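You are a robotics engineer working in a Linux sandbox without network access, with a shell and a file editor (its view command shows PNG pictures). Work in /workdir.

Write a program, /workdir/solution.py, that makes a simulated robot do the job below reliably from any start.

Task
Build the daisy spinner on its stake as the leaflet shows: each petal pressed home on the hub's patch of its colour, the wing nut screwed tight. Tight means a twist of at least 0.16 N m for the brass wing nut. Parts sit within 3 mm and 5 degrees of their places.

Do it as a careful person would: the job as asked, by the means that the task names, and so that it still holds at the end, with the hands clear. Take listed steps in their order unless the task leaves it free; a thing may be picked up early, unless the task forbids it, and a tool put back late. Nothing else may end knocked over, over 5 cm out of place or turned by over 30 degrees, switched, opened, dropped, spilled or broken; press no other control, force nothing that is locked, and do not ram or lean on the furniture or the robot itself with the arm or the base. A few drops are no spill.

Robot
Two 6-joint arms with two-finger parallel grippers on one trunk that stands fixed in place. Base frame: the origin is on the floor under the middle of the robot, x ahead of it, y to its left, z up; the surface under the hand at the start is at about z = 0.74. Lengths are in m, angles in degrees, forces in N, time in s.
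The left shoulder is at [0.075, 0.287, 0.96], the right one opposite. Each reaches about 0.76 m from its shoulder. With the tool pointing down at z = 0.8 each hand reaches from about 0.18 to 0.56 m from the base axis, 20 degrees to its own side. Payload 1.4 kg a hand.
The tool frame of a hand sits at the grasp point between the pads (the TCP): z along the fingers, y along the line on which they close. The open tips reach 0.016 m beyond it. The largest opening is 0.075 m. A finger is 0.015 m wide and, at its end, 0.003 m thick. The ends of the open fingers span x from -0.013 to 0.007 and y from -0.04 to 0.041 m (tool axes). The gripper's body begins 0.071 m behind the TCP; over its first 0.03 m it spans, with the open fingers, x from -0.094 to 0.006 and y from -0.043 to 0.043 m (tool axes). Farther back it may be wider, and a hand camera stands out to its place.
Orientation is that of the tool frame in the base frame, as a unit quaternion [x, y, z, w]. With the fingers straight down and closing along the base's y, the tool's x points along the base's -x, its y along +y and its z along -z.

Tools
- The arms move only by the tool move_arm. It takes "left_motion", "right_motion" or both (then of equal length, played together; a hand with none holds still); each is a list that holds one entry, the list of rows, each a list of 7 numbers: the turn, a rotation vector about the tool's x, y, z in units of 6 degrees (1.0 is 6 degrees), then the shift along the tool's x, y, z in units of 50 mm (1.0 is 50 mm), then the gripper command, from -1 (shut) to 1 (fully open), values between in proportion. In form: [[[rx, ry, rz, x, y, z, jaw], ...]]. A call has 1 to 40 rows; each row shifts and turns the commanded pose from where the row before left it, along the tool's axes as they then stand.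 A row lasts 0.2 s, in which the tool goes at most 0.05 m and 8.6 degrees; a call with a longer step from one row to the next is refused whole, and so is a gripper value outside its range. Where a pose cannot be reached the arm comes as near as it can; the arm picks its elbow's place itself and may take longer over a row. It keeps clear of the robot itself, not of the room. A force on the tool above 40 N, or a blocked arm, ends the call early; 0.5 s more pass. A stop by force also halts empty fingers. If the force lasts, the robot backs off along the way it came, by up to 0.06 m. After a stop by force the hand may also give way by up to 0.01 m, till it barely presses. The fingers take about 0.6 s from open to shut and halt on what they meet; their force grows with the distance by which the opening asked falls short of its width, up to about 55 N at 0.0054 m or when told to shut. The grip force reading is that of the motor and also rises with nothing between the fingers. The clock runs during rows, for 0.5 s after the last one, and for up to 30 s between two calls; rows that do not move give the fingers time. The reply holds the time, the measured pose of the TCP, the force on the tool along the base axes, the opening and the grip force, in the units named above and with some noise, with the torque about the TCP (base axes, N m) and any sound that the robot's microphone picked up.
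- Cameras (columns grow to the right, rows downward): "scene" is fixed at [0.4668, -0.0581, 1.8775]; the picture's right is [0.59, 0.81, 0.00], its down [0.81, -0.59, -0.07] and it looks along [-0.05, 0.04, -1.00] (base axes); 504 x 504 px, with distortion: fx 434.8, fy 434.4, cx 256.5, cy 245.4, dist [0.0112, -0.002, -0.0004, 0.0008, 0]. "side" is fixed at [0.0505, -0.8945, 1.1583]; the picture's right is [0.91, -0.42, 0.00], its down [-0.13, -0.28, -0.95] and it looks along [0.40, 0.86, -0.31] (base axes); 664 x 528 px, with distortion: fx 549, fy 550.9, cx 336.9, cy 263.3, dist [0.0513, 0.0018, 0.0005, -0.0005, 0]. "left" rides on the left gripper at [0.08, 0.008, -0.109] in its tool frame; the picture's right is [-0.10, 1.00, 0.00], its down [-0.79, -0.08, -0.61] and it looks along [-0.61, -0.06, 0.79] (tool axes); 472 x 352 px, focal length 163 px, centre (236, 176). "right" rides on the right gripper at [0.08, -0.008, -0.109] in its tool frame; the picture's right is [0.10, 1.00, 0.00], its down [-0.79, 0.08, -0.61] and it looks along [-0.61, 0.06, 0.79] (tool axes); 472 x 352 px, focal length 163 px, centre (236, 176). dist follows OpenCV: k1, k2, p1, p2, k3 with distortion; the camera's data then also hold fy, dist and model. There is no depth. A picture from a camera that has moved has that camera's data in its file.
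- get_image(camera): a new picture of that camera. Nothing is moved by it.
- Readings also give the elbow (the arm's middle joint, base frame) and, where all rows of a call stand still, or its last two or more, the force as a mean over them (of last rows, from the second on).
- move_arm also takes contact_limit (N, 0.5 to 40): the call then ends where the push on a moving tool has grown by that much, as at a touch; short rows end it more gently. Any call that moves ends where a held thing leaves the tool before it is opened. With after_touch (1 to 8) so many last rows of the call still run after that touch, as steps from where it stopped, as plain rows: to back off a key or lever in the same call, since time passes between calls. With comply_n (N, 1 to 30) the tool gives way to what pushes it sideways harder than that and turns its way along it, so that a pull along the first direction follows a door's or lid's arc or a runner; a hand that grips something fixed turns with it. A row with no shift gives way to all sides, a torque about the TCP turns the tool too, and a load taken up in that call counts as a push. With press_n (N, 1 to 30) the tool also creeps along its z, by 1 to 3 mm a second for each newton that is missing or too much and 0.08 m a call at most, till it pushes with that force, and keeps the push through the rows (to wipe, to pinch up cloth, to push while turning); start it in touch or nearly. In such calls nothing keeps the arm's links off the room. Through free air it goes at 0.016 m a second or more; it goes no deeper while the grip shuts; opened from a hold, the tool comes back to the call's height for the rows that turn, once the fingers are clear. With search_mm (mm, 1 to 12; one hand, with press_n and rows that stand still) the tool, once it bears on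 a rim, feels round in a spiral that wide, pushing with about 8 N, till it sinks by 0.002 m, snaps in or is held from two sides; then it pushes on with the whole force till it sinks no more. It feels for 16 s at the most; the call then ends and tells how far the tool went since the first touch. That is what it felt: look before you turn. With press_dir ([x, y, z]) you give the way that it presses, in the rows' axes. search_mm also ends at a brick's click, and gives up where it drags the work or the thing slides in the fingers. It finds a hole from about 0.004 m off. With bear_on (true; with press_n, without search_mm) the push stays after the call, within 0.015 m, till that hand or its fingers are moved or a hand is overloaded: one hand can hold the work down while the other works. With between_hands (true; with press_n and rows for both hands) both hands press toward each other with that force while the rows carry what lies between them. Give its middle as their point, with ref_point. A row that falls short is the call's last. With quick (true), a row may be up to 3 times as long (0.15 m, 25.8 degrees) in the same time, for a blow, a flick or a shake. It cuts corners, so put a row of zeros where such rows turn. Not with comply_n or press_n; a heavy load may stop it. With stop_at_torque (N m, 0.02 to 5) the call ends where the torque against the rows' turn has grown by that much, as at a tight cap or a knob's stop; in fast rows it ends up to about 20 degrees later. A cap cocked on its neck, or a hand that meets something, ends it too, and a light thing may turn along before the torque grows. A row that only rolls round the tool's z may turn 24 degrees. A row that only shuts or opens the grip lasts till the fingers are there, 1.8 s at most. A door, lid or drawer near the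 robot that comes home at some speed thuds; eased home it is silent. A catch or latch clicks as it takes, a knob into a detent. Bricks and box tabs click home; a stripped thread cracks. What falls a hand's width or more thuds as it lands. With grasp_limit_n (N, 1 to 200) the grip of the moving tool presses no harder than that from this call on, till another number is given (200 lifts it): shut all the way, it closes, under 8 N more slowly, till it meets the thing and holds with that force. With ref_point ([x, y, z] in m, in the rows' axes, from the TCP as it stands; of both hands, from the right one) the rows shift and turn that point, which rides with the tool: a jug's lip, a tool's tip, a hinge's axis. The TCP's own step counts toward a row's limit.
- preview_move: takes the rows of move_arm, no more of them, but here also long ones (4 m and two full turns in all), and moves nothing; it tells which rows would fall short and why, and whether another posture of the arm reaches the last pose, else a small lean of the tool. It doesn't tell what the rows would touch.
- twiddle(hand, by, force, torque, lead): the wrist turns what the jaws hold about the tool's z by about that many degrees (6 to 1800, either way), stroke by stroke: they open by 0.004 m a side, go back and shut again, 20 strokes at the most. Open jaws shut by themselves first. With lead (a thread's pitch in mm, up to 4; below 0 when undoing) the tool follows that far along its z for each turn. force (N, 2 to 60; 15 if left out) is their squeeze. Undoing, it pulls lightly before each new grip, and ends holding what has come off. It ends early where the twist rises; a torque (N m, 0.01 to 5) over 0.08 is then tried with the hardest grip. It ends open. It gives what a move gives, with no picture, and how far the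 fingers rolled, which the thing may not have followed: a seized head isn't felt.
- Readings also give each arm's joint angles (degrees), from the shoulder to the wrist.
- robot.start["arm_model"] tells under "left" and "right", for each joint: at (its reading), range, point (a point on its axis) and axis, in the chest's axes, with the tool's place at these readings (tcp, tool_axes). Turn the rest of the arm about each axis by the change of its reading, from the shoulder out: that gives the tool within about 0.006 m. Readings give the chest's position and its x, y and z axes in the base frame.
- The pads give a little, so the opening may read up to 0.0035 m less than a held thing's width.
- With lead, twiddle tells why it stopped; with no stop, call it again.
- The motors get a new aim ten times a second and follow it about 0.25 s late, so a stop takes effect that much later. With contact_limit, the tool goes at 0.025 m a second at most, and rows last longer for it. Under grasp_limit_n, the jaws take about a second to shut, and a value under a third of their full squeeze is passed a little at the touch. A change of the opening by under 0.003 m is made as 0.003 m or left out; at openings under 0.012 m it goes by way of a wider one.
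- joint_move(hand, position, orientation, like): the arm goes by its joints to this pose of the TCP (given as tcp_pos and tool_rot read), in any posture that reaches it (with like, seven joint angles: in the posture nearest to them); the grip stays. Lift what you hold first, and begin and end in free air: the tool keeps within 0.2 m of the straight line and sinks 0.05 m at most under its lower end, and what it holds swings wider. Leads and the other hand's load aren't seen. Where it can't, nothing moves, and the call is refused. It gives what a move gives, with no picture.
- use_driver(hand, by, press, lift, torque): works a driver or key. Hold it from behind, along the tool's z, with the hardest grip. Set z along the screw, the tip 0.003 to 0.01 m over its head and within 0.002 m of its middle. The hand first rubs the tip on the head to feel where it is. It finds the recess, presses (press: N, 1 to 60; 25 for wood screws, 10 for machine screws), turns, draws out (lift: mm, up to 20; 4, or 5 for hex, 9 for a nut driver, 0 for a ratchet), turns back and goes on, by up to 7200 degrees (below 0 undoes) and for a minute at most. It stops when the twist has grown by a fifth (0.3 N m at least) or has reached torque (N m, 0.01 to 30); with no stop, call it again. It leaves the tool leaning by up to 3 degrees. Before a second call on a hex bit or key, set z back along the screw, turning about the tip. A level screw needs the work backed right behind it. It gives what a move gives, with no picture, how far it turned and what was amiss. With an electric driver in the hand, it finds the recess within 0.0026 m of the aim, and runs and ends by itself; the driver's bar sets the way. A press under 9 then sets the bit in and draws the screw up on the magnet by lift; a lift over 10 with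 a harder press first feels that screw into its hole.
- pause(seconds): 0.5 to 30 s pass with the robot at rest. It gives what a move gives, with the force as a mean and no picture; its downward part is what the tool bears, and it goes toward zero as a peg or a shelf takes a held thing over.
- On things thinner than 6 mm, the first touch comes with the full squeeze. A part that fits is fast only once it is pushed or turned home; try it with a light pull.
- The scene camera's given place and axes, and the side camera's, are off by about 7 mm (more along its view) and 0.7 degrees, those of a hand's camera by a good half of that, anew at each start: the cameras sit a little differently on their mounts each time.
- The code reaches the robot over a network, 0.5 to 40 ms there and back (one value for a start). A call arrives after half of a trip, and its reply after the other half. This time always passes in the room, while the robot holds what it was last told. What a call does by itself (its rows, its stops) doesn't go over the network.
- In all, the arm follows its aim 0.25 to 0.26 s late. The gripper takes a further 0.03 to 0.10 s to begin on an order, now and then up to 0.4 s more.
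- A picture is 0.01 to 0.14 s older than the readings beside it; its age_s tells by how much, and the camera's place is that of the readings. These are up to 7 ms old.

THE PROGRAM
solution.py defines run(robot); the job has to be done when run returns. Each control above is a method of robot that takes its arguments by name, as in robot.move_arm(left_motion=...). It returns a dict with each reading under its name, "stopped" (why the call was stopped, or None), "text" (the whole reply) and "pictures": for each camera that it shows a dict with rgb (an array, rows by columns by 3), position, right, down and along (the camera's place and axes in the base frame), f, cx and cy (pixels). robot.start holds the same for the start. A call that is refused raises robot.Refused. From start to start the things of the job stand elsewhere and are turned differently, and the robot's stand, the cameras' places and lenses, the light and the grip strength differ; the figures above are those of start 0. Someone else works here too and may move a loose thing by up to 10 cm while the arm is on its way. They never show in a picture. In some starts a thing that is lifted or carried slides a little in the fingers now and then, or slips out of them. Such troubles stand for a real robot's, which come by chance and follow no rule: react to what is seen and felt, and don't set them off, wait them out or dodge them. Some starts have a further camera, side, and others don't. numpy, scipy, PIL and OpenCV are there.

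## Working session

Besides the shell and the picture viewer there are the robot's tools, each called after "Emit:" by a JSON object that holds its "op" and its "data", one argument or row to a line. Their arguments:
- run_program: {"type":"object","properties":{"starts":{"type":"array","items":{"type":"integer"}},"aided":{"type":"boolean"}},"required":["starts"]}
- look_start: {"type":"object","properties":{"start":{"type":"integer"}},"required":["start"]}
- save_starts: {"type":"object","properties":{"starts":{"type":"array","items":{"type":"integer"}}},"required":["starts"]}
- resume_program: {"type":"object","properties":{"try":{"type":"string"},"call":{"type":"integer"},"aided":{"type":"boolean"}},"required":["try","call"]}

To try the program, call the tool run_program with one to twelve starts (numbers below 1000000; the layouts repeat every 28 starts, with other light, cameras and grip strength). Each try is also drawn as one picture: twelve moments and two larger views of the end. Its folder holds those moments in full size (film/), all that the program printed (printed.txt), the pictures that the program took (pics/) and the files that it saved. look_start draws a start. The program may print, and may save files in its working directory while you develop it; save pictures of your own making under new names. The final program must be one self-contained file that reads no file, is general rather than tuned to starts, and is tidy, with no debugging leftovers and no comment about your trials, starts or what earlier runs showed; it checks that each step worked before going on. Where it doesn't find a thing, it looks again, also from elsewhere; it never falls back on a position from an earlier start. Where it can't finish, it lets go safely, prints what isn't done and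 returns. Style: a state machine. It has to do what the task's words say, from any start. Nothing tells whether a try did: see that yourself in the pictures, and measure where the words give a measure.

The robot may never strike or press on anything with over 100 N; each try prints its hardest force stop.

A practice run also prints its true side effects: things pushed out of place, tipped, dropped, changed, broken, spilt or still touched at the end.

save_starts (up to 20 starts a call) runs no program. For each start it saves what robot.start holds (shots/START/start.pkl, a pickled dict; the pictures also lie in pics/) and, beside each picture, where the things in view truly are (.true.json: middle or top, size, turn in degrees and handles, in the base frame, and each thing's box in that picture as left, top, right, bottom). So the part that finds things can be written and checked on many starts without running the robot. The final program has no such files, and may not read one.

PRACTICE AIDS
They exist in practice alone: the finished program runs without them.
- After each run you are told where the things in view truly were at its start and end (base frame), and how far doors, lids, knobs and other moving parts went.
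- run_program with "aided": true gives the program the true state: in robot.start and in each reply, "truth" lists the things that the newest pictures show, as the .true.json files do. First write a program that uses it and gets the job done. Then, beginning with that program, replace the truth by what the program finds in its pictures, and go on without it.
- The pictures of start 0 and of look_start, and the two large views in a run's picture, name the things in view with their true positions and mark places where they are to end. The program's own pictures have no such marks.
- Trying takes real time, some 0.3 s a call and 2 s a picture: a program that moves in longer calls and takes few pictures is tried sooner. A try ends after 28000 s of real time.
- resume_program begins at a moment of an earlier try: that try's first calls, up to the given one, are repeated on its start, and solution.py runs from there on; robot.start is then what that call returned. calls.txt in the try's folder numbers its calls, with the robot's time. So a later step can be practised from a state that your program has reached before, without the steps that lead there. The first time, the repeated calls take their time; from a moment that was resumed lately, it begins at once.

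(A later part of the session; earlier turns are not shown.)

```bash
cd /workdir; cat src/a_geom.py src/b_kin.py src/c_shape.py src/d_things.py
```

```text
import functools
import math
from dataclasses import dataclass

import cv2
import numpy as np
from scipy import ndimage
from scipy.spatial.transform import Rotation

# ---------------------------------------------------------------- geometry

MM = 0.001
DEG = math.pi / 180
X, Y, Z = np.eye(3)


def unit(v):
    v = np.asarray(v, float)
    return v / (np.linalg.norm(v, axis=-1, keepdims=True) + 1e-12)


def rot(vector):
    return cv2.Rodrigues(np.asarray(vector, float))[0]


def rotvec(R):
    return Rotation.from_matrix(R).as_rotvec()


def wrap(angle):
    return (angle + math.pi) % (2 * math.pi) - math.pi


def pose(R=None, p=(0, 0, 0)):
    T = np.eye(4)
    if R is not None:
        T[:3, :3] = R
    T[:3, 3] = p
    return T


def shift(x=0.0, y=0.0, z=0.0):
    return pose(None, (x, y, z))


def turn(axis, angle):
    return pose(rot(np.asarray(axis, float) * angle))


def inv(T):
    return pose(T[:3, :3].T, -T[:3, :3].T @ T[:3, 3])


def apply(T, points):
    return np.asarray(points, float) @ T[:3, :3].T + T[:3, 3]


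def twist(T):
    """A small pose as six numbers: rotation vector, then shift."""
    return np.r_[rotvec(T[:3, :3]), T[:3, 3]]


def untwist(v):
    return pose(rot(v[:3]), v[3:])


def between(A, B, s):
    R = A[:3, :3] @ rot(s * rotvec(A[:3, :3].T @ B[:3, :3]))
    return pose(R, (1 - s) * A[:3, 3] + s * B[:3, 3])


def gap(A, B):
    """Distance and angle between two poses."""
    return (float(np.linalg.norm(A[:3, 3] - B[:3, 3])),
            float(np.linalg.norm(rotvec(A[:3, :3].T @ B[:3, :3]))))


def angle_between(a, b):
    return math.acos(float(np.clip(unit(a) @ unit(b), -1, 1)))


def heading(v):
    return math.atan2(v[1], v[0])


def frame(z, x, p=(0, 0, 0)):
    """The pose at p with this z axis and its x axis as near to x as can be."""
    z = unit(z)
    x = unit(np.asarray(x, float) - z * (z @ x))
    return pose(np.column_stack([x, np.cross(z, x), z]), p)


def cross_matrix(v):
    return np.array([[0, -v[2], v[1]], [v[2], 0, -v[0]], [-v[1], v[0], 0]])


# -------------------------------------------------------------- kinematics
# Joints here: turret, shoulder, elbow, wrist pitch, wrist swing, roll; all
# zero with the upper arm upright and the forearm and tool pointing ahead.

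SIDES = {'left': 1, 'right': -1}
TURRET = np.array([0.06, 0.3, 0.96])
SHOULDER_OUT, UPPER_ARM, FOREARM, WRIST = 0.02, 0.264, (0.245, 0.06), 0.074
WRIST_TO_TCP = np.array([0.044, 0.0, 0.1663])
TOOL_AT_ZERO = np.array([[0.0, 0, 1], [0, 1, 0], [-1, 0, 0]])
LOW = np.radians([-145, -85, -66, -85, -80, -115])
HIGH = np.radians([145, 115, 82, 85, 80, 115])


def links(side, q):
    """Each joint's place and axis, and the tool's pose."""
    R = rot(Z * q[0])
    places = [TURRET * (1, SIDES[side], 1)]
    axes = [Z, R[:, 1], R[:, 1], R[:, 1]]
    places.append(places[-1] + R[:, 0] * SHOULDER_OUT)
    for angle, link in zip(q[1:4], ((0, 0, UPPER_ARM), (FOREARM[0], 0, FOREARM[1]), (WRIST, 0, 0))):
        R = R @ rot(Y * angle)
        places.append(places[-1] + R @ link)
    axes.append(R[:, 2])
    R = R @ rot(Z * q[4])
    axes.append(R[:, 0])
    places.append(places[-1])
    R = R @ rot(X * q[5]) @ TOOL_AT_ZERO
    return np.array(places), np.array(axes), pose(R, places[-1] + R @ WRIST_TO_TCP)


def forward(side, q):
    return links(side, q)[2]


def inverse(side, T):
    """The joints for one or many tool poses; not numbers where a pose is beyond the arm's length."""
    w = T[..., :3, 3] - T[..., :3, :3] @ WRIST_TO_TCP - TURRET * (1, SIDES[side], 1)
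    turret = np.arctan2(w[..., 1], w[..., 0])
    M = T[..., :3, :3] @ TOOL_AT_ZERO.T
    c, s = np.cos(turret)[..., None], np.sin(turret)[..., None]
    ahead, aside = c * M[..., 0, :] + s * M[..., 1, :], c * M[..., 1, :] - s * M[..., 0, :]
    swing = np.arcsin(np.clip(aside[..., 0], -1, 1))
    pitch = np.arctan2(-M[..., 2, 0], ahead[..., 0])
    roll = np.arctan2(-aside[..., 2], aside[..., 1])
    out = np.hypot(w[..., 0], w[..., 1]) - SHOULDER_OUT - WRIST * np.cos(pitch)
    up = w[..., 2] + WRIST * np.sin(pitch)
    fore = math.hypot(*FOREARM)
    c = (out * out + up * up - UPPER_ARM ** 2 - fore ** 2) / (2 * UPPER_ARM * fore)
    bend = np.arccos(np.where(abs(c) <= 1, c, np.nan))
    shoulder = np.arctan2(out, up) - np.arctan2(fore * np.sin(bend), UPPER_ARM + fore * c)
    elbow = bend - math.atan2(*FOREARM)
    return np.stack([turret, shoulder, elbow, wrap(pitch - shoulder - elbow), swing, roll], -1)


def room(q):
    """How far the joints are from their nearest limit."""
    return np.nan_to_num(np.minimum(q - LOW, HIGH - q).min(-1), nan=-1.0)


def jacobian(side, q):
    """Turn and shift of the tool, in its own axes, for a turn of each joint."""
    places, axes, T = links(side, q)
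    R = T[:3, :3]
    return np.vstack([(axes @ R).T, (np.cross(axes, T[:3, 3] - places) @ R).T])


# ------------------------------------------------------------------ shapes

def ring(radius, z, sides=24, at=(0, 0)):
    a = np.arange(sides) * 2 * math.pi / sides
    return np.column_stack([at[0] + radius * np.cos(a), at[1] + radius * np.sin(a), np.full(sides, z)])


def rectangle(x0, x1, y0, y1, z):
    return np.array([[x0, y0, z], [x1, y0, z], [x1, y1, z], [x0, y1, z]], float)


class Shape:
    """A thing made of convex pieces (given in mm), with points strung along its edges.

    A piece's paint names its colour; '' is any colour, and None means that
    its edges are not looked for.
    """

    def __init__(self):
        self.pieces, self.corners, self.lines, self.patches = [], [], [], []

    def loft(self, *sections, paint=None):
        """Pieces between polygons that follow each other."""
        walls = []
        for A, B in zip(sections, sections[1:]):
            both = np.vstack([A, B])
            A2, B2 = np.roll(A, -1, 0), np.roll(B, -1, 0)
            caps = [np.cross(Q - Q.mean(0), np.roll(Q, -1, 0) - Q.mean(0)).sum(0) for Q in (A, B)]
            normals = unit(np.vstack([np.cross(B2 - A, B - A2), caps]))
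            middles = np.vstack([(A + B + A2 + B2) / 4, A.mean(0), B.mean(0)])
            normals *= np.sign(np.sum(normals * (middles - both.mean(0)), 1))[:, None]
            self.pieces.append(np.column_stack([normals, (normals @ both.T).max(1) * MM]))
            self.corners.append(both * MM)
            self.patches.append((both * MM, paint))
            walls.append(normals)
        if paint is not None:
            count = len(sections[0])
            faces = [[walls[0][-2]] * count] + walls + [[walls[-1][-1]] * count]
            for k, Q in enumerate(sections):
                for i in range(count):
                    edges = [(Q[(i + 1) % count], faces[k + 1][i])]
                    edges += [(sections[k - 1][i], faces[k][(i - 1) % count])] if k else []
                    for end, face in edges:
                        self.lines.append((Q[i], end, faces[k][i], face, faces[k][i] + face, paint, False))
        return self

    def box(self, x0, x1, y0, y1, z0, z1, paint=None):
        return self.loft(rectangle(x0, x1, y0, y1, z0), rectangle(x0, x1, y0, y1, z1), paint=paint)

    def drum(self, radius, z0, z1, sides=24, at=(0, 0), paint=None):
        return self.loft(ring(radius, z0, sides, at), ring(radius, z1, sides, at), paint=paint)

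    def mark(self, polygon, paint='', normal=Z):
        """The outline of a patch or a hole on a face."""
        self.patches.append((polygon * MM, paint))
        for a, b in zip(polygon, np.roll(polygon, -1, 0)):
            self.lines.append((a, b, normal, normal, (a + b) / 2 - polygon.mean(0), paint, True))
        return self

    def done(self, spacing=1.5):
        self.planes = np.vstack(self.pieces)
        self.starts = np.cumsum([0] + [len(p) for p in self.pieces[:-1]])
        self.hull = np.vstack(self.corners)
        self.middle = (self.hull.min(0) + self.hull.max(0)) / 2
        self.colours = sorted({paint for _, paint in self.patches if paint})
        self.radius = np.linalg.norm(self.hull - self.middle, axis=1).max()
        if self.lines:
            a, b, *rest = (np.array(column) for column in zip(*self.lines))
            counts = np.maximum(1, np.round(np.linalg.norm(b - a, axis=1) / spacing)).astype(int)
            line = np.repeat(np.arange(len(a)), counts)
            part = np.concatenate([(np.arange(k) + 0.5) / k for k in counts])[:, None]
            self.points, self.along = (a[line] + (b - a)[line] * part) * MM, unit(b - a)[line]
            self.n1, self.n2, self.outward, self.paints, self.marked = (column[line] for column in rest)
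            self.creased = np.sum(self.n1 * self.n2, 1) < 0.6
        return self

    def cloud(self, spacing):
        """Points spread over the shape's pieces, this many mm apart at the most."""
        points = []
        for corners in self.corners:
            A, B = np.split(corners, 2)
            for s in np.linspace(0, 1, 2 + int(np.linalg.norm(A - B, axis=1).max() / MM / spacing)):
                section = A + s * (B - A)
                for polygon in [section] + [section / 2 + section.mean(0) / 2] * (s in (0, 1)):
                    for a, b in zip(polygon, np.roll(polygon, -1, 0)):
                        points.append(np.linspace(a, b, 1 + int(np.linalg.norm(a - b) / MM / spacing), endpoint=False))
        points = np.vstack(points)
        return points[np.unique(np.round(points / (0.5 * spacing * MM)), axis=0, return_index=True)[1]]

    def distance(self, points):
        """How far points lie outside of the shape at least (below 0: inside)."""
        beyond = points @ self.planes[:, :3].T - self.planes[:, 3]
        return np.maximum.reduceat(beyond, self.starts, axis=1).min(1)

    def hides(self, eye, points, grown=-0.05 * MM, skin=0.4 * MM):
        """Which points the shape hides from the eye."""
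        rays = points - eye
        length = np.linalg.norm(rays, axis=1)
        rays /= length[:, None]
        hidden = np.zeros(len(points), bool)
        near = np.linalg.norm(np.cross(rays, self.middle - eye), axis=1) < self.radius + grown
        if near.any():
            slope = (rays[near] @ self.planes[:, :3].T).astype(np.float32) + np.float32(1e-12)
            at = (self.planes[:, 3] + grown - self.planes[:, :3] @ eye).astype(np.float32) / slope
            enter = np.maximum.reduceat(np.where(slope < 0, at, 0), self.starts, axis=1)
            leave = np.minimum.reduceat(np.where(slope > 0, at, 9), self.starts, axis=1)
            hidden[near] = ((enter < leave) & (enter < length[near, None] - skin)).any(1)
        return hidden

    def edges_seen(self, eye):
        """The edge points that show from the eye, and which of them bound a colour."""
        view = unit(eye - self.points)
        f1, f2 = np.sum(view * self.n1, 1), np.sum(view * self.n2, 1)
        outline = (f1 > 0) != (f2 > 0)
        k = np.flatnonzero(outline | ((f1 > 0.15) & (f2 > 0.15) & (self.creased | self.marked)))
        k = k[~self.hides(eye, self.points[k])]
        return k, (outline | self.marked)[k] & (self.paints[k] != '')


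# ---------------------------------------------------------------- the parts

TABLE = 0.74
PATCHES = {'red': 0, 'orange': 60, 'yellow': 120, 'green': 180, 'blue': 240, 'purple': 300}
TIP = 0.016


def finger_sections(side, opening):
    levels = ((16, -4.6, 0, 2.65), (3, -17, 0.1, 4.95), (-10.8, -29.4, 0.9, 7.5),
              (-36, -51.5, 2.3, 18), (-49, -75, 1.8, 23.3), (-65, -92, 2, 24.5))
    half = opening / MM / 2
    return [rectangle(back, 6, side * (half + inner), side * (half + outer), z) for z, back, inner, outer in levels]


def fingers_shape(opening):
    """The fingers in the tool's frame, with the edges that show against the room."""
    shape = Shape()
    for side in (-1, 1):
        shape.loft(*finger_sections(side, opening), paint='dark')
    shape.lines = [line for line in shape.lines if all(end[2] > (-50 if end[0] > 0 else -37) for end in line[:2])]
    shape.done(2)
    shape.creased[:] = False
    return shape


def palm_shape(opening):
    """The hand without its fingers: rail, wrist and camera."""
    half = max(45, opening / MM / 2 + 26)
    shape = Shape().box(-95, 8, -half, half, -76, -62).box(-95, 8, -46, 46, -101, -76).drum(36, -200, -101, 8, (-44, 0))
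    return shape.box(-15, 80, -14, 14, -133, -121).box(84, 110, -24, 24, -144, -110).done()


def robot_shape():
    """The robot's platform and trunk, in the base frame."""
    return Shape().box(-200, 155, -480, 480, 0, 900).box(-200, 75, -75, 75, 0, 1600).done()


def leaflet_shape():
    """The origin is on the table under the middle of its lower edge, and it leans back along x."""
    def level(x0, x1, z):
        return rectangle(x0, x1, -210, 210, z)

    shape = Shape().loft(level(0, 3, 2), level(150, 153, 265), paint='paper')
    return shape.loft(level(6, 193, 0), level(156, 193, 260)).done(8)


def cradle_shape():
    """The origin is on the table under the axle's place, and the stake's shaft lies along -x."""
    shape = Shape().box(-39.6, 39.6, -44.5, 44.5, 0, 5.3, 'pine').box(17, 28.1, -16.1, 16.1, 5.3, 18.8, '')
    shape.box(-170, -130.9, -29.6, 29.6, 0, 5.3, 'pine')
    for side in (-1, 1):
        shape.box(-29.1, 28.1, side * 16.1, side * 27.5, 5.3, 18.8, '')
        shape.box(-170, -130.9, side * 7.9, side * 17.6, 5.3, 17.1, '')
    return shape.done(2.5)


def stake_shape(shape):
    """Adds the stake to a shape. The origin is on the table under the axle, and the shaft lies along -x."""
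    def upright(x, half, z0, z1):
        return np.array([[x, -half, z0], [x, half, z0], [x, half, z1], [x, -half, z1]], float)

    shape.box(-25, 14.6, -14.7, 14.7, 6, 25, 'green')
    shape.loft(upright(-25, 6.8, 6.6, 19.4), upright(-228, 6.8, 6.6, 19.4), upright(-252, 0.5, 12.7, 13.7), paint='green')
    return shape.drum(9, 32.5, 37.8, paint='').drum(3.9, 25, 76, 12, paint='').drum(2.2, 76, 88.8, 12, paint='').done(2)


def rack_shape():
    """The origin is under its middle, and petals on it point along x."""
    shape = Shape().box(-60, 60, -90, 90, 0, 7.3, 'wood')
    for y in (-62, 0, 62):
        shape.box(-51.8, 29.8, y - 3.7, y + 3.7, 7.3, 22.3, '')
        for x in (-46.5, -35.5):
            shape.drum(2, 22.3, 29, 6, (x, y))
    return shape.done(4)


def hub_shape():
    """The origin is under its middle, and x points to the red patch."""
    shape = Shape().drum(44.2, 0, 11.8, 48, paint='').drum(12.1, 11.8, 23.8, paint='').mark(ring(4.2, 23.8, 12))
    for colour, angle in PATCHES.items():
        R = rot(Z * angle * DEG)
        shape.mark(rectangle(16.6, 42.8, -8, 8, 12) @ R.T, colour)
        for radius in (23.55, 34.6):
            shape.drum(2.5, 11.8, 19.6, 8, radius * R[:2, 0], paint='')
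    return shape.done(2)


def petal_shape(colour):
    """The origin is under the root, between its two holes, and x points along the blade."""
    shape = Shape().box(-11.9, 33, -6.9, 6.9, 0, 11.5, colour)
    for x in (-5.5, 5.5):
        shape.mark(ring(2.87, 11.5, 10, (x, 0)))
    half = [(33.1, 7.4), (48.4, 17), (70.3, 23.55), (90.3, 22), (104.2, 13.1), (109.8, 0.8)]
    blade = np.array(half + [(x, -y) for x, y in half[::-1]])
    faces = [np.column_stack([blade, np.full(len(blade), z)]) @ rot(X * 27.7 * DEG).T + 7.2 * Z for z in (-0.9, 0.9)]
    return shape.loft(*faces, paint=colour).done()


def centre_shape():
    """The origin is under its middle."""
    shape = Shape().loft(ring(28, 0, 40), ring(28, 9.5, 40), ring(16, 14.1, 40), ring(4, 15.8, 40), paint='brown')
    shape.mark(ring(4.15, 15.8, 12)).done()
    shape.creased |= abs(shape.points[:, 2] - 9.5 * MM) < 0.1 * MM
    return shape


def nut_shape():
    """The origin is in the middle of its foot, z is its axis and the wings stand out along x."""
    shape = Shape().drum(8.45, 0, 14, 20, paint='brass')
    wing = np.array([(7.5, 3.1), (15.05, 2.2), (19.9, 8.2), (22.7, 20.2), (18.8, 24.6), (12.7, 21.2), (7.5, 12.2)])
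    for side in (-1, 1):
        shape.loft(*[np.column_stack([side * wing[:, 0], np.full(len(wing), y), wing[:, 1]]) for y in (-1.6, 1.6)],
                   paint='brass')
    return shape.done(1.2)


SHAPES = {'robot': robot_shape(), 'leaflet': leaflet_shape(), 'cradle': cradle_shape(), 'stake': stake_shape(Shape()),
          'stake in its cradle': stake_shape(cradle_shape()), 'left rack': rack_shape(), 'right rack': rack_shape(),
          'hub': hub_shape(), 'centre': centre_shape(), 'nut': nut_shape(), 'rotor': Shape().drum(142, 40, 67, 24).done(),
          **{colour: petal_shape(colour) for colour in PATCHES}}
```

```bash
cd /workdir; cat src/e_vision.py src/f_arm.py
```

```text
# ------------------------------------------------------------------ vision

TABLE_COLOUR = np.array([150.0, 160.0, 168.0])
# hue, its tolerance, least saturation, least and most strength (saturation plus half the brightness)
PAINTS = {'red': (1, 11, 0.42, 0, 9), 'orange': (25, 10, 0.55, 1.07, 9), 'yellow': (48, 11, 0.48, 0.95, 9),
          'green': (112, 24, 0.28, 0, 9), 'blue': (223, 14, 0.36, 0, 9), 'purple': (284, 24, 0.25, 0, 9),
          'brown': (18, 13, 0.3, 0, 1.0), 'wood': (23, 9, 0.42, 0, 1.12), 'pine': (34, 11, 0.24, 0, 1.05),
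          'brass': (43, 18, 0.33, 0, 9), 'paper': (30, 35, 0.02, 0.4, 0.72)}
WORK_AREA = np.array([(x, y, TABLE) for x in np.arange(0.19, 0.66, 0.012) for y in np.arange(-0.55, 0.56, 0.012)])


def ramp(value, middle, width):
    return np.clip((value - middle) / np.float32(width) + 0.5, 0, 1)


def camera_pose(data):
    u, _, v = np.linalg.svd(np.column_stack([data['right'], data['down'], data['along']]))
    return pose(u @ v, data['position'])


class Picture:
    """A picture without distortion or colour cast, its camera's pose, and what stands in front of the camera."""

    def __init__(self, data, place, blockers=(), table_colour=None):
        rgb = np.ascontiguousarray(data['rgb'])
        self.f, self.centre = data['f'], np.array([data['cx'], data['cy']]) - 0.5
        if 'dist' in data:
            lens = np.array([[self.f, 0, self.centre[0]], [0, data['fy'], self.centre[1]], [0, 0, 1]])
            plain = np.array([[self.f, 0, self.centre[0]], [0, self.f, self.centre[1]], [0, 0, 1]])
            rgb = cv2.undistort(rgb, lens, np.asarray(data['dist'], float), None, plain)
        self.size = np.array(rgb.shape[1::-1])
        self.pose, self.blockers = place, list(blockers)
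        self.table_colour = self.find_table_colour(rgb, table_colour)
        self.rgb = (rgb * (TABLE_COLOUR / self.table_colour)).astype(np.float32)
        self.shares = {}

    def find_table_colour(self, rgb, expected):
        """The colour of the bare table, which serves as a grey card. It is the bluest of the large pale surfaces."""
        def tint(colours):
            return np.log(colours[..., ::2] / colours[..., 1:2])

        u, v = self.project(WORK_AREA[self.shows(WORK_AREA)]).round().astype(int).T
        colours = rgb[v, u].astype(float) + 1
        colour = TABLE_COLOUR if expected is None else expected
        colours = colours[(colours[:, 1] > 0.55 * colour[1]) & (abs(tint(colours) - tint(colour)).max(1) < 0.3)]
        if expected is None and len(colours):
            colour = colours[np.argsort(colours[:, 2] / colours[:, 0])[int(0.75 * len(colours))]]
        for _ in range(2 if expected is None else 1):
            bare = abs(tint(colours) - tint(colour)).max(1) < 0.08
            if bare.sum() > 20:
                colour = np.median(colours[bare], 0)
        return colour

    def project(self, points):
        seen = apply(inv(self.pose), points)
        return self.f * seen[:, :2] / np.maximum(seen[:, 2:], 1e-3) + self.centre

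    def ray(self, pixel):
        return self.pose[:3, :3] @ unit(np.r_[(pixel - self.centre) / self.f, 1])

    def fronts(self, blockers):
        return [(shape, self.pose @ T) for shape, T in self.blockers] + list(blockers)

    def outlines(self, blockers):
        return [apply(T, corners) for shape, T in self.fronts(blockers) for corners in shape.corners]

    def shows(self, points, blockers=(), border=2):
        """Which points are inside the picture, with nothing known in front of them."""
        pixels = self.project(points)
        shown = ((pixels > border) & (pixels < self.size - 1 - border)).all(1)
        for shape, place in self.fronts(blockers):
            back = inv(place)
            shown[shown] = ~shape.hides(apply(back, self.pose[:3, 3]), apply(back, points[shown]), 0.8 * MM, 2 * MM)
        return shown

    def share(self, paint):
        """How much each pixel looks like a paint, from 0 to 1."""
        if 'hsv' not in self.shares:
            self.shares['hsv'] = cv2.split(cv2.cvtColor(cv2.GaussianBlur(self.rgb, (0, 0), 0.6) / 255, cv2.COLOR_RGB2HSV))
        if paint not in self.shares:
            h, s, v = self.shares['hsv']
            if paint == 'dark':
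                share = 1 - ramp(v, 0.45, 0.2)
            else:
                hue, tolerance, least, weakest, strongest = PAINTS[paint]
                share = (ramp(-abs((h - hue + 180) % 360 - 180), -tolerance, 0.7 * tolerance) * ramp(s, least, 0.14)
                         * ramp(s + v / 2, weakest, 0.12) * ramp(-s - v / 2, -strongest, 0.12) * ramp(v, 0.12, 0.1))
                if paint == 'brass':
                    share = np.maximum(share, ramp(v, 0.9, 0.1) * ramp(self.rgb[..., 0] - self.rgb[..., 2], -30, 10))
            self.shares[paint] = share.astype(np.float32)
        return self.shares[paint]


def sample(image, pixels, how=cv2.INTER_LINEAR):
    pixels = pixels.astype(np.float32)
    return cv2.remap(image, pixels[..., 0], pixels[..., 1], how, borderMode=cv2.BORDER_REPLICATE)


class Edges:
    """The edge points of a shape that should show in a picture, and the search for them across the edge."""

    def __init__(self, shape, T, picture, blockers=(), coloured=False):
        k, bounds = shape.edges_seen(apply(inv(T), picture.pose[:3, 3]))
        self.possible = int(bounds.sum())
        if coloured:
            k = k[bounds]
        k = k[picture.shows(apply(T, shape.points[k]), blockers)]
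        self.picture, self.points, self.paints = picture, shape.points[k], shape.paints[k]
        self.pixels = picture.project(apply(T, self.points))
        self.along = unit(picture.project(apply(T, self.points + 1e-4 * shape.along[k])) - self.pixels)
        outward = picture.project(apply(T, self.points + 1e-4 * unit(shape.outward[k]))) - self.pixels
        self.across = self.along[:, ::-1] * (1, -1)
        self.across *= np.where(np.sum(self.across * outward, 1) < 0, -1, 1)[:, None]

    def lines(self, steps, aside=0.0):
        return self.pixels[:, None] + steps[:, None] * self.across[:, None] + aside * self.along[:, None]

    def colour_along(self, steps):
        shares = np.zeros((len(self.points), len(steps)), np.float32)
        lines = self.lines(steps)
        for paint in set(self.paints):
            shares[self.paints == paint] = sample(self.picture.share(paint), lines[self.paints == paint])
        return shares

    def find_colour_ends(self, reach):
        """Offsets to where each point's paint ends, and their weights."""
        steps = np.arange(-reach - 2, reach + 2.1, 0.5)
        shares = self.colour_along(steps)
        fall = (shares[:, :-8] + shares[:, 2:-6] - shares[:, 6:-2] - shares[:, 8:]) / 2
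        fall = fall + (shares[:, 3:-5] - shares[:, 5:-3]) / 4
        best = (fall * np.exp(-0.5 * (steps[4:-4] / reach) ** 2)).argmax(1)
        return steps[4:-4][best], ramp(fall[np.arange(len(best)), best], 0.45, 0.4)

    def find_contrasts(self, reach):
        """Offsets to the nearest clear contrast, finer than a pixel, and their weights."""
        steps = np.arange(-reach - 1, reach + 1.01, 0.25)
        colours = sum(sample(self.picture.rgb, self.lines(steps, aside), cv2.INTER_CUBIC) for aside in (-0.5, 0.5))
        slope = 2 * np.linalg.norm(ndimage.gaussian_filter1d(colours, 2.0, axis=1, order=1), axis=2)
        before, at, after = slope[:, :-2], slope[:, 1:-1], slope[:, 2:]
        peaks = (at >= before) & (at > after) & (at > 5) & (abs(steps[1:-1]) <= reach)
        merit = peaks * np.sqrt(at) * np.exp(-2 * (steps[1:-1] / reach) ** 2)
        best = (np.arange(len(merit)), merit.argmax(1))
        fine = 0.125 * (before[best] - after[best]) / np.minimum(before[best] - 2 * at[best] + after[best], -1e-6)
        return steps[1:-1][best[1]] + np.clip(fine, -0.2, 0.2), peaks[best] * np.minimum(1, at[best] / 25)


COARSE, FINE = (10, 7, 5, 4), (2.5, 1.75, 1.5)
TRUSTED_POINTS = 300


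def leeway(tilt, yaw, level, height, about=np.eye(4)):
    """How firmly a pose is known beforehand, if it may be off by so many degrees and mm in a frame fixed to the thing."""
    return firmness_in(about, np.r_[np.radians([tilt, tilt, yaw]), level * MM, level * MM, height * MM])


def firmness_in(about, spread):
    R = about[:3, :3].T
    A = np.block([[R, np.zeros((3, 3))], [-R @ cross_matrix(about[:3, 3]), R]]) / np.asarray(spread)[:, None]
    return A.T @ A


def fit(shape, T, pictures, known, reaches=FINE, blockers=(), prior=None):
    """Moves a shape till its edges lie on those in the pictures. Returns its pose and how firmly that is known."""
    prior = T if prior is None else prior
    for reach in reaches:
        found = []
        for picture in pictures:
            edges = Edges(shape, T, picture, blockers, coloured=reach >= 3)
            if len(edges.points):
                offsets, weights = edges.find_colour_ends(reach) if reach >= 3 else edges.find_contrasts(reach)
                found.append((edges, edges.pixels + offsets[:, None] * edges.across, weights))
        for _ in range(3):
            firmness = known.copy()
            pull = firmness @ twist(inv(prior) @ T)
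            for edges, targets, weights in found:
                picture = edges.picture
                local = inv(picture.pose) @ T
                seen = apply(local, edges.points)
                flat = seen[:, :2] / seen[:, 2:]
                miss = np.sum((picture.f * flat + picture.centre - targets) * edges.across, 1)
                push = np.column_stack([edges.across, -np.sum(edges.across * flat, 1)]) * picture.f / seen[:, 2:]
                push = push @ local[:3, :3]
                J = np.hstack([np.cross(edges.points, push), push])
                w = weights / (1 + (miss / (0.3 * reach)) ** 2) / max(1.1, 0.5 * reach) ** 2
                w /= 1 + w.sum() / TRUSTED_POINTS
                firmness += J.T @ (J * w[:, None])
                pull += J.T @ (w * miss)
            T = T @ untwist(-np.linalg.solve(firmness, pull))
    return T, firmness


def silhouette(picture, outlines, corner, size):
    """A mask of convex bodies, each given by its corners, in a window of a picture."""
    mask = np.zeros(size[::-1], np.uint8)
    back = inv(picture.pose)
    for corners in outlines:
        corners = corners[apply(back, corners)[:, 2] > 0.01]
        if len(corners) > 2:
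            cv2.fillConvexPoly(mask, cv2.convexHull(((picture.project(corners) - corner) * 8).astype(np.int32)), 1, shift=3)
    return mask


def search(shape, poses, picture, radius, blockers=()):
    """Slides each pose level by up to a radius to where the colours match best. Returns scores and poses, best first."""
    middles = np.array([apply(T, shape.middle) for T in poses])
    pixels = picture.project(np.vstack([apply(T, shape.hull) for T in poses]))
    reach = math.ceil(min(90, radius * picture.f / max(0.05, apply(inv(picture.pose), middles[0])[2])))
    corner = np.floor(np.maximum(pixels.min(0) - 4, -reach)).astype(int)
    size = np.ceil(np.minimum(pixels.max(0) + 4, picture.size + reach)).astype(int) - corner
    if size.min() < 4:
        return []
    window = np.moveaxis(np.mgrid[:size[1] + 2 * reach, :size[0] + 2 * reach][::-1], 0, 2) + corner - reach
    shown = 1 - silhouette(picture, picture.outlines(blockers), corner - reach, size + 2 * reach)
    shown = (shown * ((window >= 0) & (window < picture.size)).all(2)).astype(np.float32)
    shares = {paint: shown * sample(picture.share(paint), window) for paint in shape.colours}
    offsets = np.hypot(*np.mgrid[-reach:reach + 1, -reach:reach + 1]) / reach
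    found = []
    for T, middle in zip(poses, middles):
        scores, area = 0, 1
        for paint in shape.colours:
            mask = silhouette(picture, [apply(T, c) for c, own in shape.patches if own == paint], corner, size)
            rim = cv2.dilate(mask, np.ones((7, 7), np.uint8)) - cv2.dilate(mask, np.ones((3, 3), np.uint8))
            scores = scores + cv2.matchTemplate(shares[paint], 2 * mask.astype(np.float32) - rim, cv2.TM_CCORR)
            scores = scores - 0.6 * cv2.matchTemplate(shown, mask.astype(np.float32), cv2.TM_CCORR)
            area += 1.4 * int(mask.sum())
        scores = scores / area - 0.03 * offsets - (offsets > 1)
        row, column = np.unravel_index(scores.argmax(), scores.shape)
        ray = picture.ray(picture.project(middle[None])[0] + (column - reach, row - reach))
        eye = picture.pose[:3, 3]
        found.append((float(scores.max()), shift(*(eye + ray * (middle[2] - eye[2]) / min(ray[2], -0.05) - middle)) @ T))
    return sorted(found, key=lambda option: -option[0])


def likeness(shape, T, picture, blockers=()):
    """How well a picture bears out a pose (0 to 1), and what part of the outline it could show."""
    edges = Edges(shape, T, picture, blockers, coloured=True)
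    if len(edges.points) < 5:
        return 0.0, 0.0
    shares = edges.colour_along(np.array([-2.0, -1.2, 1.5, 2.2]))
    colour = np.clip(shares[:, :2].max(1) - shares[:, 2:].min(1), 0, 1)
    offsets, weights = edges.find_contrasts(1.5)
    sharp = np.sqrt(weights) * np.exp(-0.5 * (offsets / 0.6) ** 2)
    return float(np.mean((colour + sharp) / 2)), len(edges.points) / edges.possible


# ---------------------------------------------------------------- the arms

STIFFNESS = np.array([80.0, 80, 80, 10, 10, 10])
STICKING = np.radians([0.22, 0.75, 0.45, 0.35, 0.35, 0.35])
WIDEST = 0.075
MOUNTS = {'left': untwist(np.array([-0.4965, -0.5473, 1.6016, 0.08, 0.0079, -0.1092])),
          'right': untwist(np.array([-0.5335, -0.4837, 1.4155, 0.08, -0.0079, -0.1088]))}
# joint offsets, shift of the arm's foot, play in the turret
USUAL_ERROR = np.r_[np.zeros(9), 0.12 * DEG]
ERROR_SPREAD = np.r_[np.radians([1.0, 0.7, 0.7, 3, 3, 3]), 0.015, 0.015, 0.012, 0.08 * DEG]


class Setback(Exception):
    """A step did not go as planned."""


class Arm:
    """One arm. Poses are true ones: the readings' errors are learnt from the hand's camera."""

    def __init__(self, robot, side):
        self.robot, self.side = robot, side
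        self.error, self.mount, self.sightings = USUAL_ERROR.copy(), MOUNTS[side], []
        self.table_colour = None
        self.slack, self.bias, self.lead = 0.0, np.zeros(6), np.zeros(6)
        self.joints = None
        self.take(robot.start)
        self.command, self.opening = self.read_pose, WIDEST

    def take(self, reply):
        side = self.side
        self.reply = reply
        self.read_pose = pose(Rotation.from_quat(reply[side + '_tool_rot']).as_matrix(), reply[side + '_tcp_pos'])
        self.width = reply[side + '_gripper_width']
        self.force = np.array(reply.get(side + '_mean force', reply[side + '_wrist_force']))
        self.moment = np.array(reply[side + '_moment'])
        angles, k = np.radians(reply[side + '_joint angles']), SIDES[side]
        q = np.array([-k * angles[0], angles[1], angles[3] - 90 * DEG, angles[4],
                      k * (angles[5] - 90 * DEG), -k * angles[6]])
        weights = np.r_[[1.0] * 3, [4.0] * 3]
        miss = twist(inv(forward(side, q)) @ self.read_pose) * weights
        J = jacobian(side, q) * weights[:, None]
        q += np.linalg.solve(J.T @ J + np.eye(6), J.T @ miss)
        if self.joints is not None:
            self.slack = float(np.clip(self.slack + (q[0] - self.joints[0]) / max(self.error[9], 0.03 * DEG), -1, 1))
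        self.joints = q

    def true_pose(self, q, slack, error=None):
        error = self.error if error is None else error
        q = q + error[:6]
        q[0] -= slack * error[9]
        return shift(*error[6:9]) @ forward(self.side, q)

    @property
    def pose(self):
        return self.true_pose(self.joints, self.slack)

    def solve(self, T):
        """The joint readings at which the tool truly is at T."""
        return inverse(self.side, shift(*-self.error[6:9]) @ T) - self.error[:6]

    # seeing

    def look(self):
        data = self.robot.get_image(camera=self.side)['pictures'][self.side]
        blockers = [(hand_shape_seen(self.width), inv(self.mount))]
        picture = Picture(data, self.pose @ self.mount, blockers, self.table_colour)
        picture.joints, picture.slack = self.joints, self.slack
        return picture

    def find_mount(self):
        """Finds where the camera sits on the hand, from the outline of the fingers."""
        picture = self.look()
        picture.blockers = []
        shape, expected = fingers_shape(self.width), self.pose @ self.mount @ inv(MOUNTS[self.side])
        T, _ = fit(shape, expected, [picture], leeway(0.3, 0.3, 4, 4), COARSE + FINE)
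        self.mount = inv(T) @ picture.pose
        return likeness(shape, T, picture)[0]

    def learn(self, picture, seen, firmness, truly):
        """Corrects the readings' errors by a thing that was seen at one pose and is known to be at another."""
        doubt = np.linalg.inv(firmness) + np.linalg.inv(leeway(0.15, 0.12, 0.4, 0.4))
        weights = np.linalg.inv(np.linalg.cholesky(doubt))
        self.sightings.append((picture.joints, picture.slack, self.mount @ inv(picture.pose) @ seen, inv(truly), weights))

        def misses(error):
            return np.array([w @ twist(back @ self.true_pose(q, slack, error) @ held)
                             for q, slack, held, back, w in self.sightings])

        for _ in range(3):
            now = misses(self.error)
            J = np.stack([(misses(self.error + 1e-3 * step) - now) / 1e-3 for step in np.diag(ERROR_SPREAD)], 2)
            trust = 1 / np.sqrt(1 + np.sum(now ** 2, 1) / 24) if len(now) > 3 else np.ones(len(now))
            J, now = (J * trust[:, None, None]).reshape(-1, 10), (now * trust[:, None]).ravel()
            off = (self.error - USUAL_ERROR) / ERROR_SPREAD
            self.error = self.error - ERROR_SPREAD * np.linalg.solve(J.T @ J + np.eye(10), J.T @ now + off)
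        picture.pose = self.true_pose(picture.joints, picture.slack) @ self.mount
        return misses(self.error)

    # moving

    def rows(self, commands):
        rows, at = [], self.command
        for T in commands:
            distance, angle = gap(at, T)
            count = max(1, math.ceil(max(distance / 0.048, angle / (8.3 * DEG))))
            for step in [between(at, T, (i + 1) / count) for i in range(count)]:
                move = twist(inv(at) @ step)
                rows.append([float(v) for v in np.r_[move[:3] / (6 * DEG), move[3:] / 0.05, 2 * self.opening / WIDEST - 1]])
                at = step
        return rows

    def play(self, commands, **options):
        """Sends commanded poses, one to a row."""
        rows = self.rows(commands)
        self.command = commands[-1]
        for first in range(0, len(rows), 40):
            reply = self.robot.move_arm(**{self.side + '_motion': [rows[first:first + 40]]}, **options)
            self.take(reply)
            if reply['stopped'] or 'out of reach' in reply['text']:
                self.command, self.lead = self.read_pose, np.zeros(6)
                raise Setback(f"the {self.side} arm was stopped: {reply['stopped'] or 'out of reach'}")

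    def commands(self, way, force=None, torque=None):
        """The commands that take the soft, sticking joints along a way while the tool pushes."""
        commands, at = [], self.joints.copy()
        at[0] -= self.slack * self.error[9]
        for q in way:
            going = abs(q - at) > 0.03 * DEG
            self.lead = np.where(going, np.sign(q - at) * (STICKING + np.eye(6)[0] * self.error[9]), self.lead)
            at = np.where(going, q, at)
            aim = q + self.lead + self.bias
            if force is not None:
                R = self.true_pose(q, 0)[:3, :3]
                wrench = np.r_[R.T @ (np.zeros(3) if torque is None else torque), R.T @ force]
                aim = aim + jacobian(self.side, q + self.error[:6]).T @ wrench / STIFFNESS
            commands.append(forward(self.side, np.clip(aim, LOW - 2.5 * DEG, HIGH + 2.5 * DEG)))
        return commands

    def follow(self, way, free=True, **options):
        """Goes along a list of joint readings; in free air it learns how the joints hang."""
        self.play(self.commands(list(way) + [way[-1]]), **options)
        if free:
            wanted = way[-1] + np.eye(6)[0] * self.slack * self.error[9]
            self.bias = np.clip(self.bias + 0.4 * np.clip(wanted - self.joints, -0.6 * DEG, 0.6 * DEG), -2 * DEG, 2 * DEG)

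    def line(self, T, pace, start=None):
        """The joint readings along a straight line, at this pace in m/s."""
        start = self.pose if start is None else start
        distance, angle = gap(start, T)
        count = max(1, math.ceil(max(distance, 0.2 * angle) / (0.2 * pace)))
        way = [self.solve(between(start, T, (i + 1) / count)) for i in range(count)]
        if min(room(q) for q in way) < -2 * DEG:
            raise Setback(f'the {self.side} arm cannot reach along that line')
        return way

    def move(self, T, pace=0.1, free=True):
        self.follow(self.line(T, pace), free)

    def arc(self, goal, start=None):
        """The joint readings of an even swing of all joints."""
        start = self.joints if start is None else start
        count = max(1, math.ceil(abs(goal - start) @ (0.45, 0.4, 0.3, 0.2, 0.2, 0.15) / 0.055),
                    math.ceil(abs(goal - start).max() / (7 * DEG)))
        return [start + (goal - start) * (i + 1) / count for i in range(count)]

    def allowed(self, way):
        """Whether the robot will go this way, as far as its own body is concerned."""
        rows = self.rows([forward(self.side, q) for q in way])[:40]
        return 'fall short' not in self.robot.preview_move(**{self.side + '_motion': [rows]})['text']

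    def grip(self, opening, force=None):
        self.opening = float(np.clip(opening, 0, WIDEST))
        self.play([self.command], **({} if force is None else {'grasp_limit_n': force}))


def hand_shape_seen(opening):
    """What the hand's camera sees of the hand."""
    shape = Shape()
    for side in (-1, 1):
        shape.loft(*finger_sections(side, opening))
    return shape.box(-95, 8, -46, 46, -101, -61).drum(36, -200, -101, 8, (-44, 0)).done()
```

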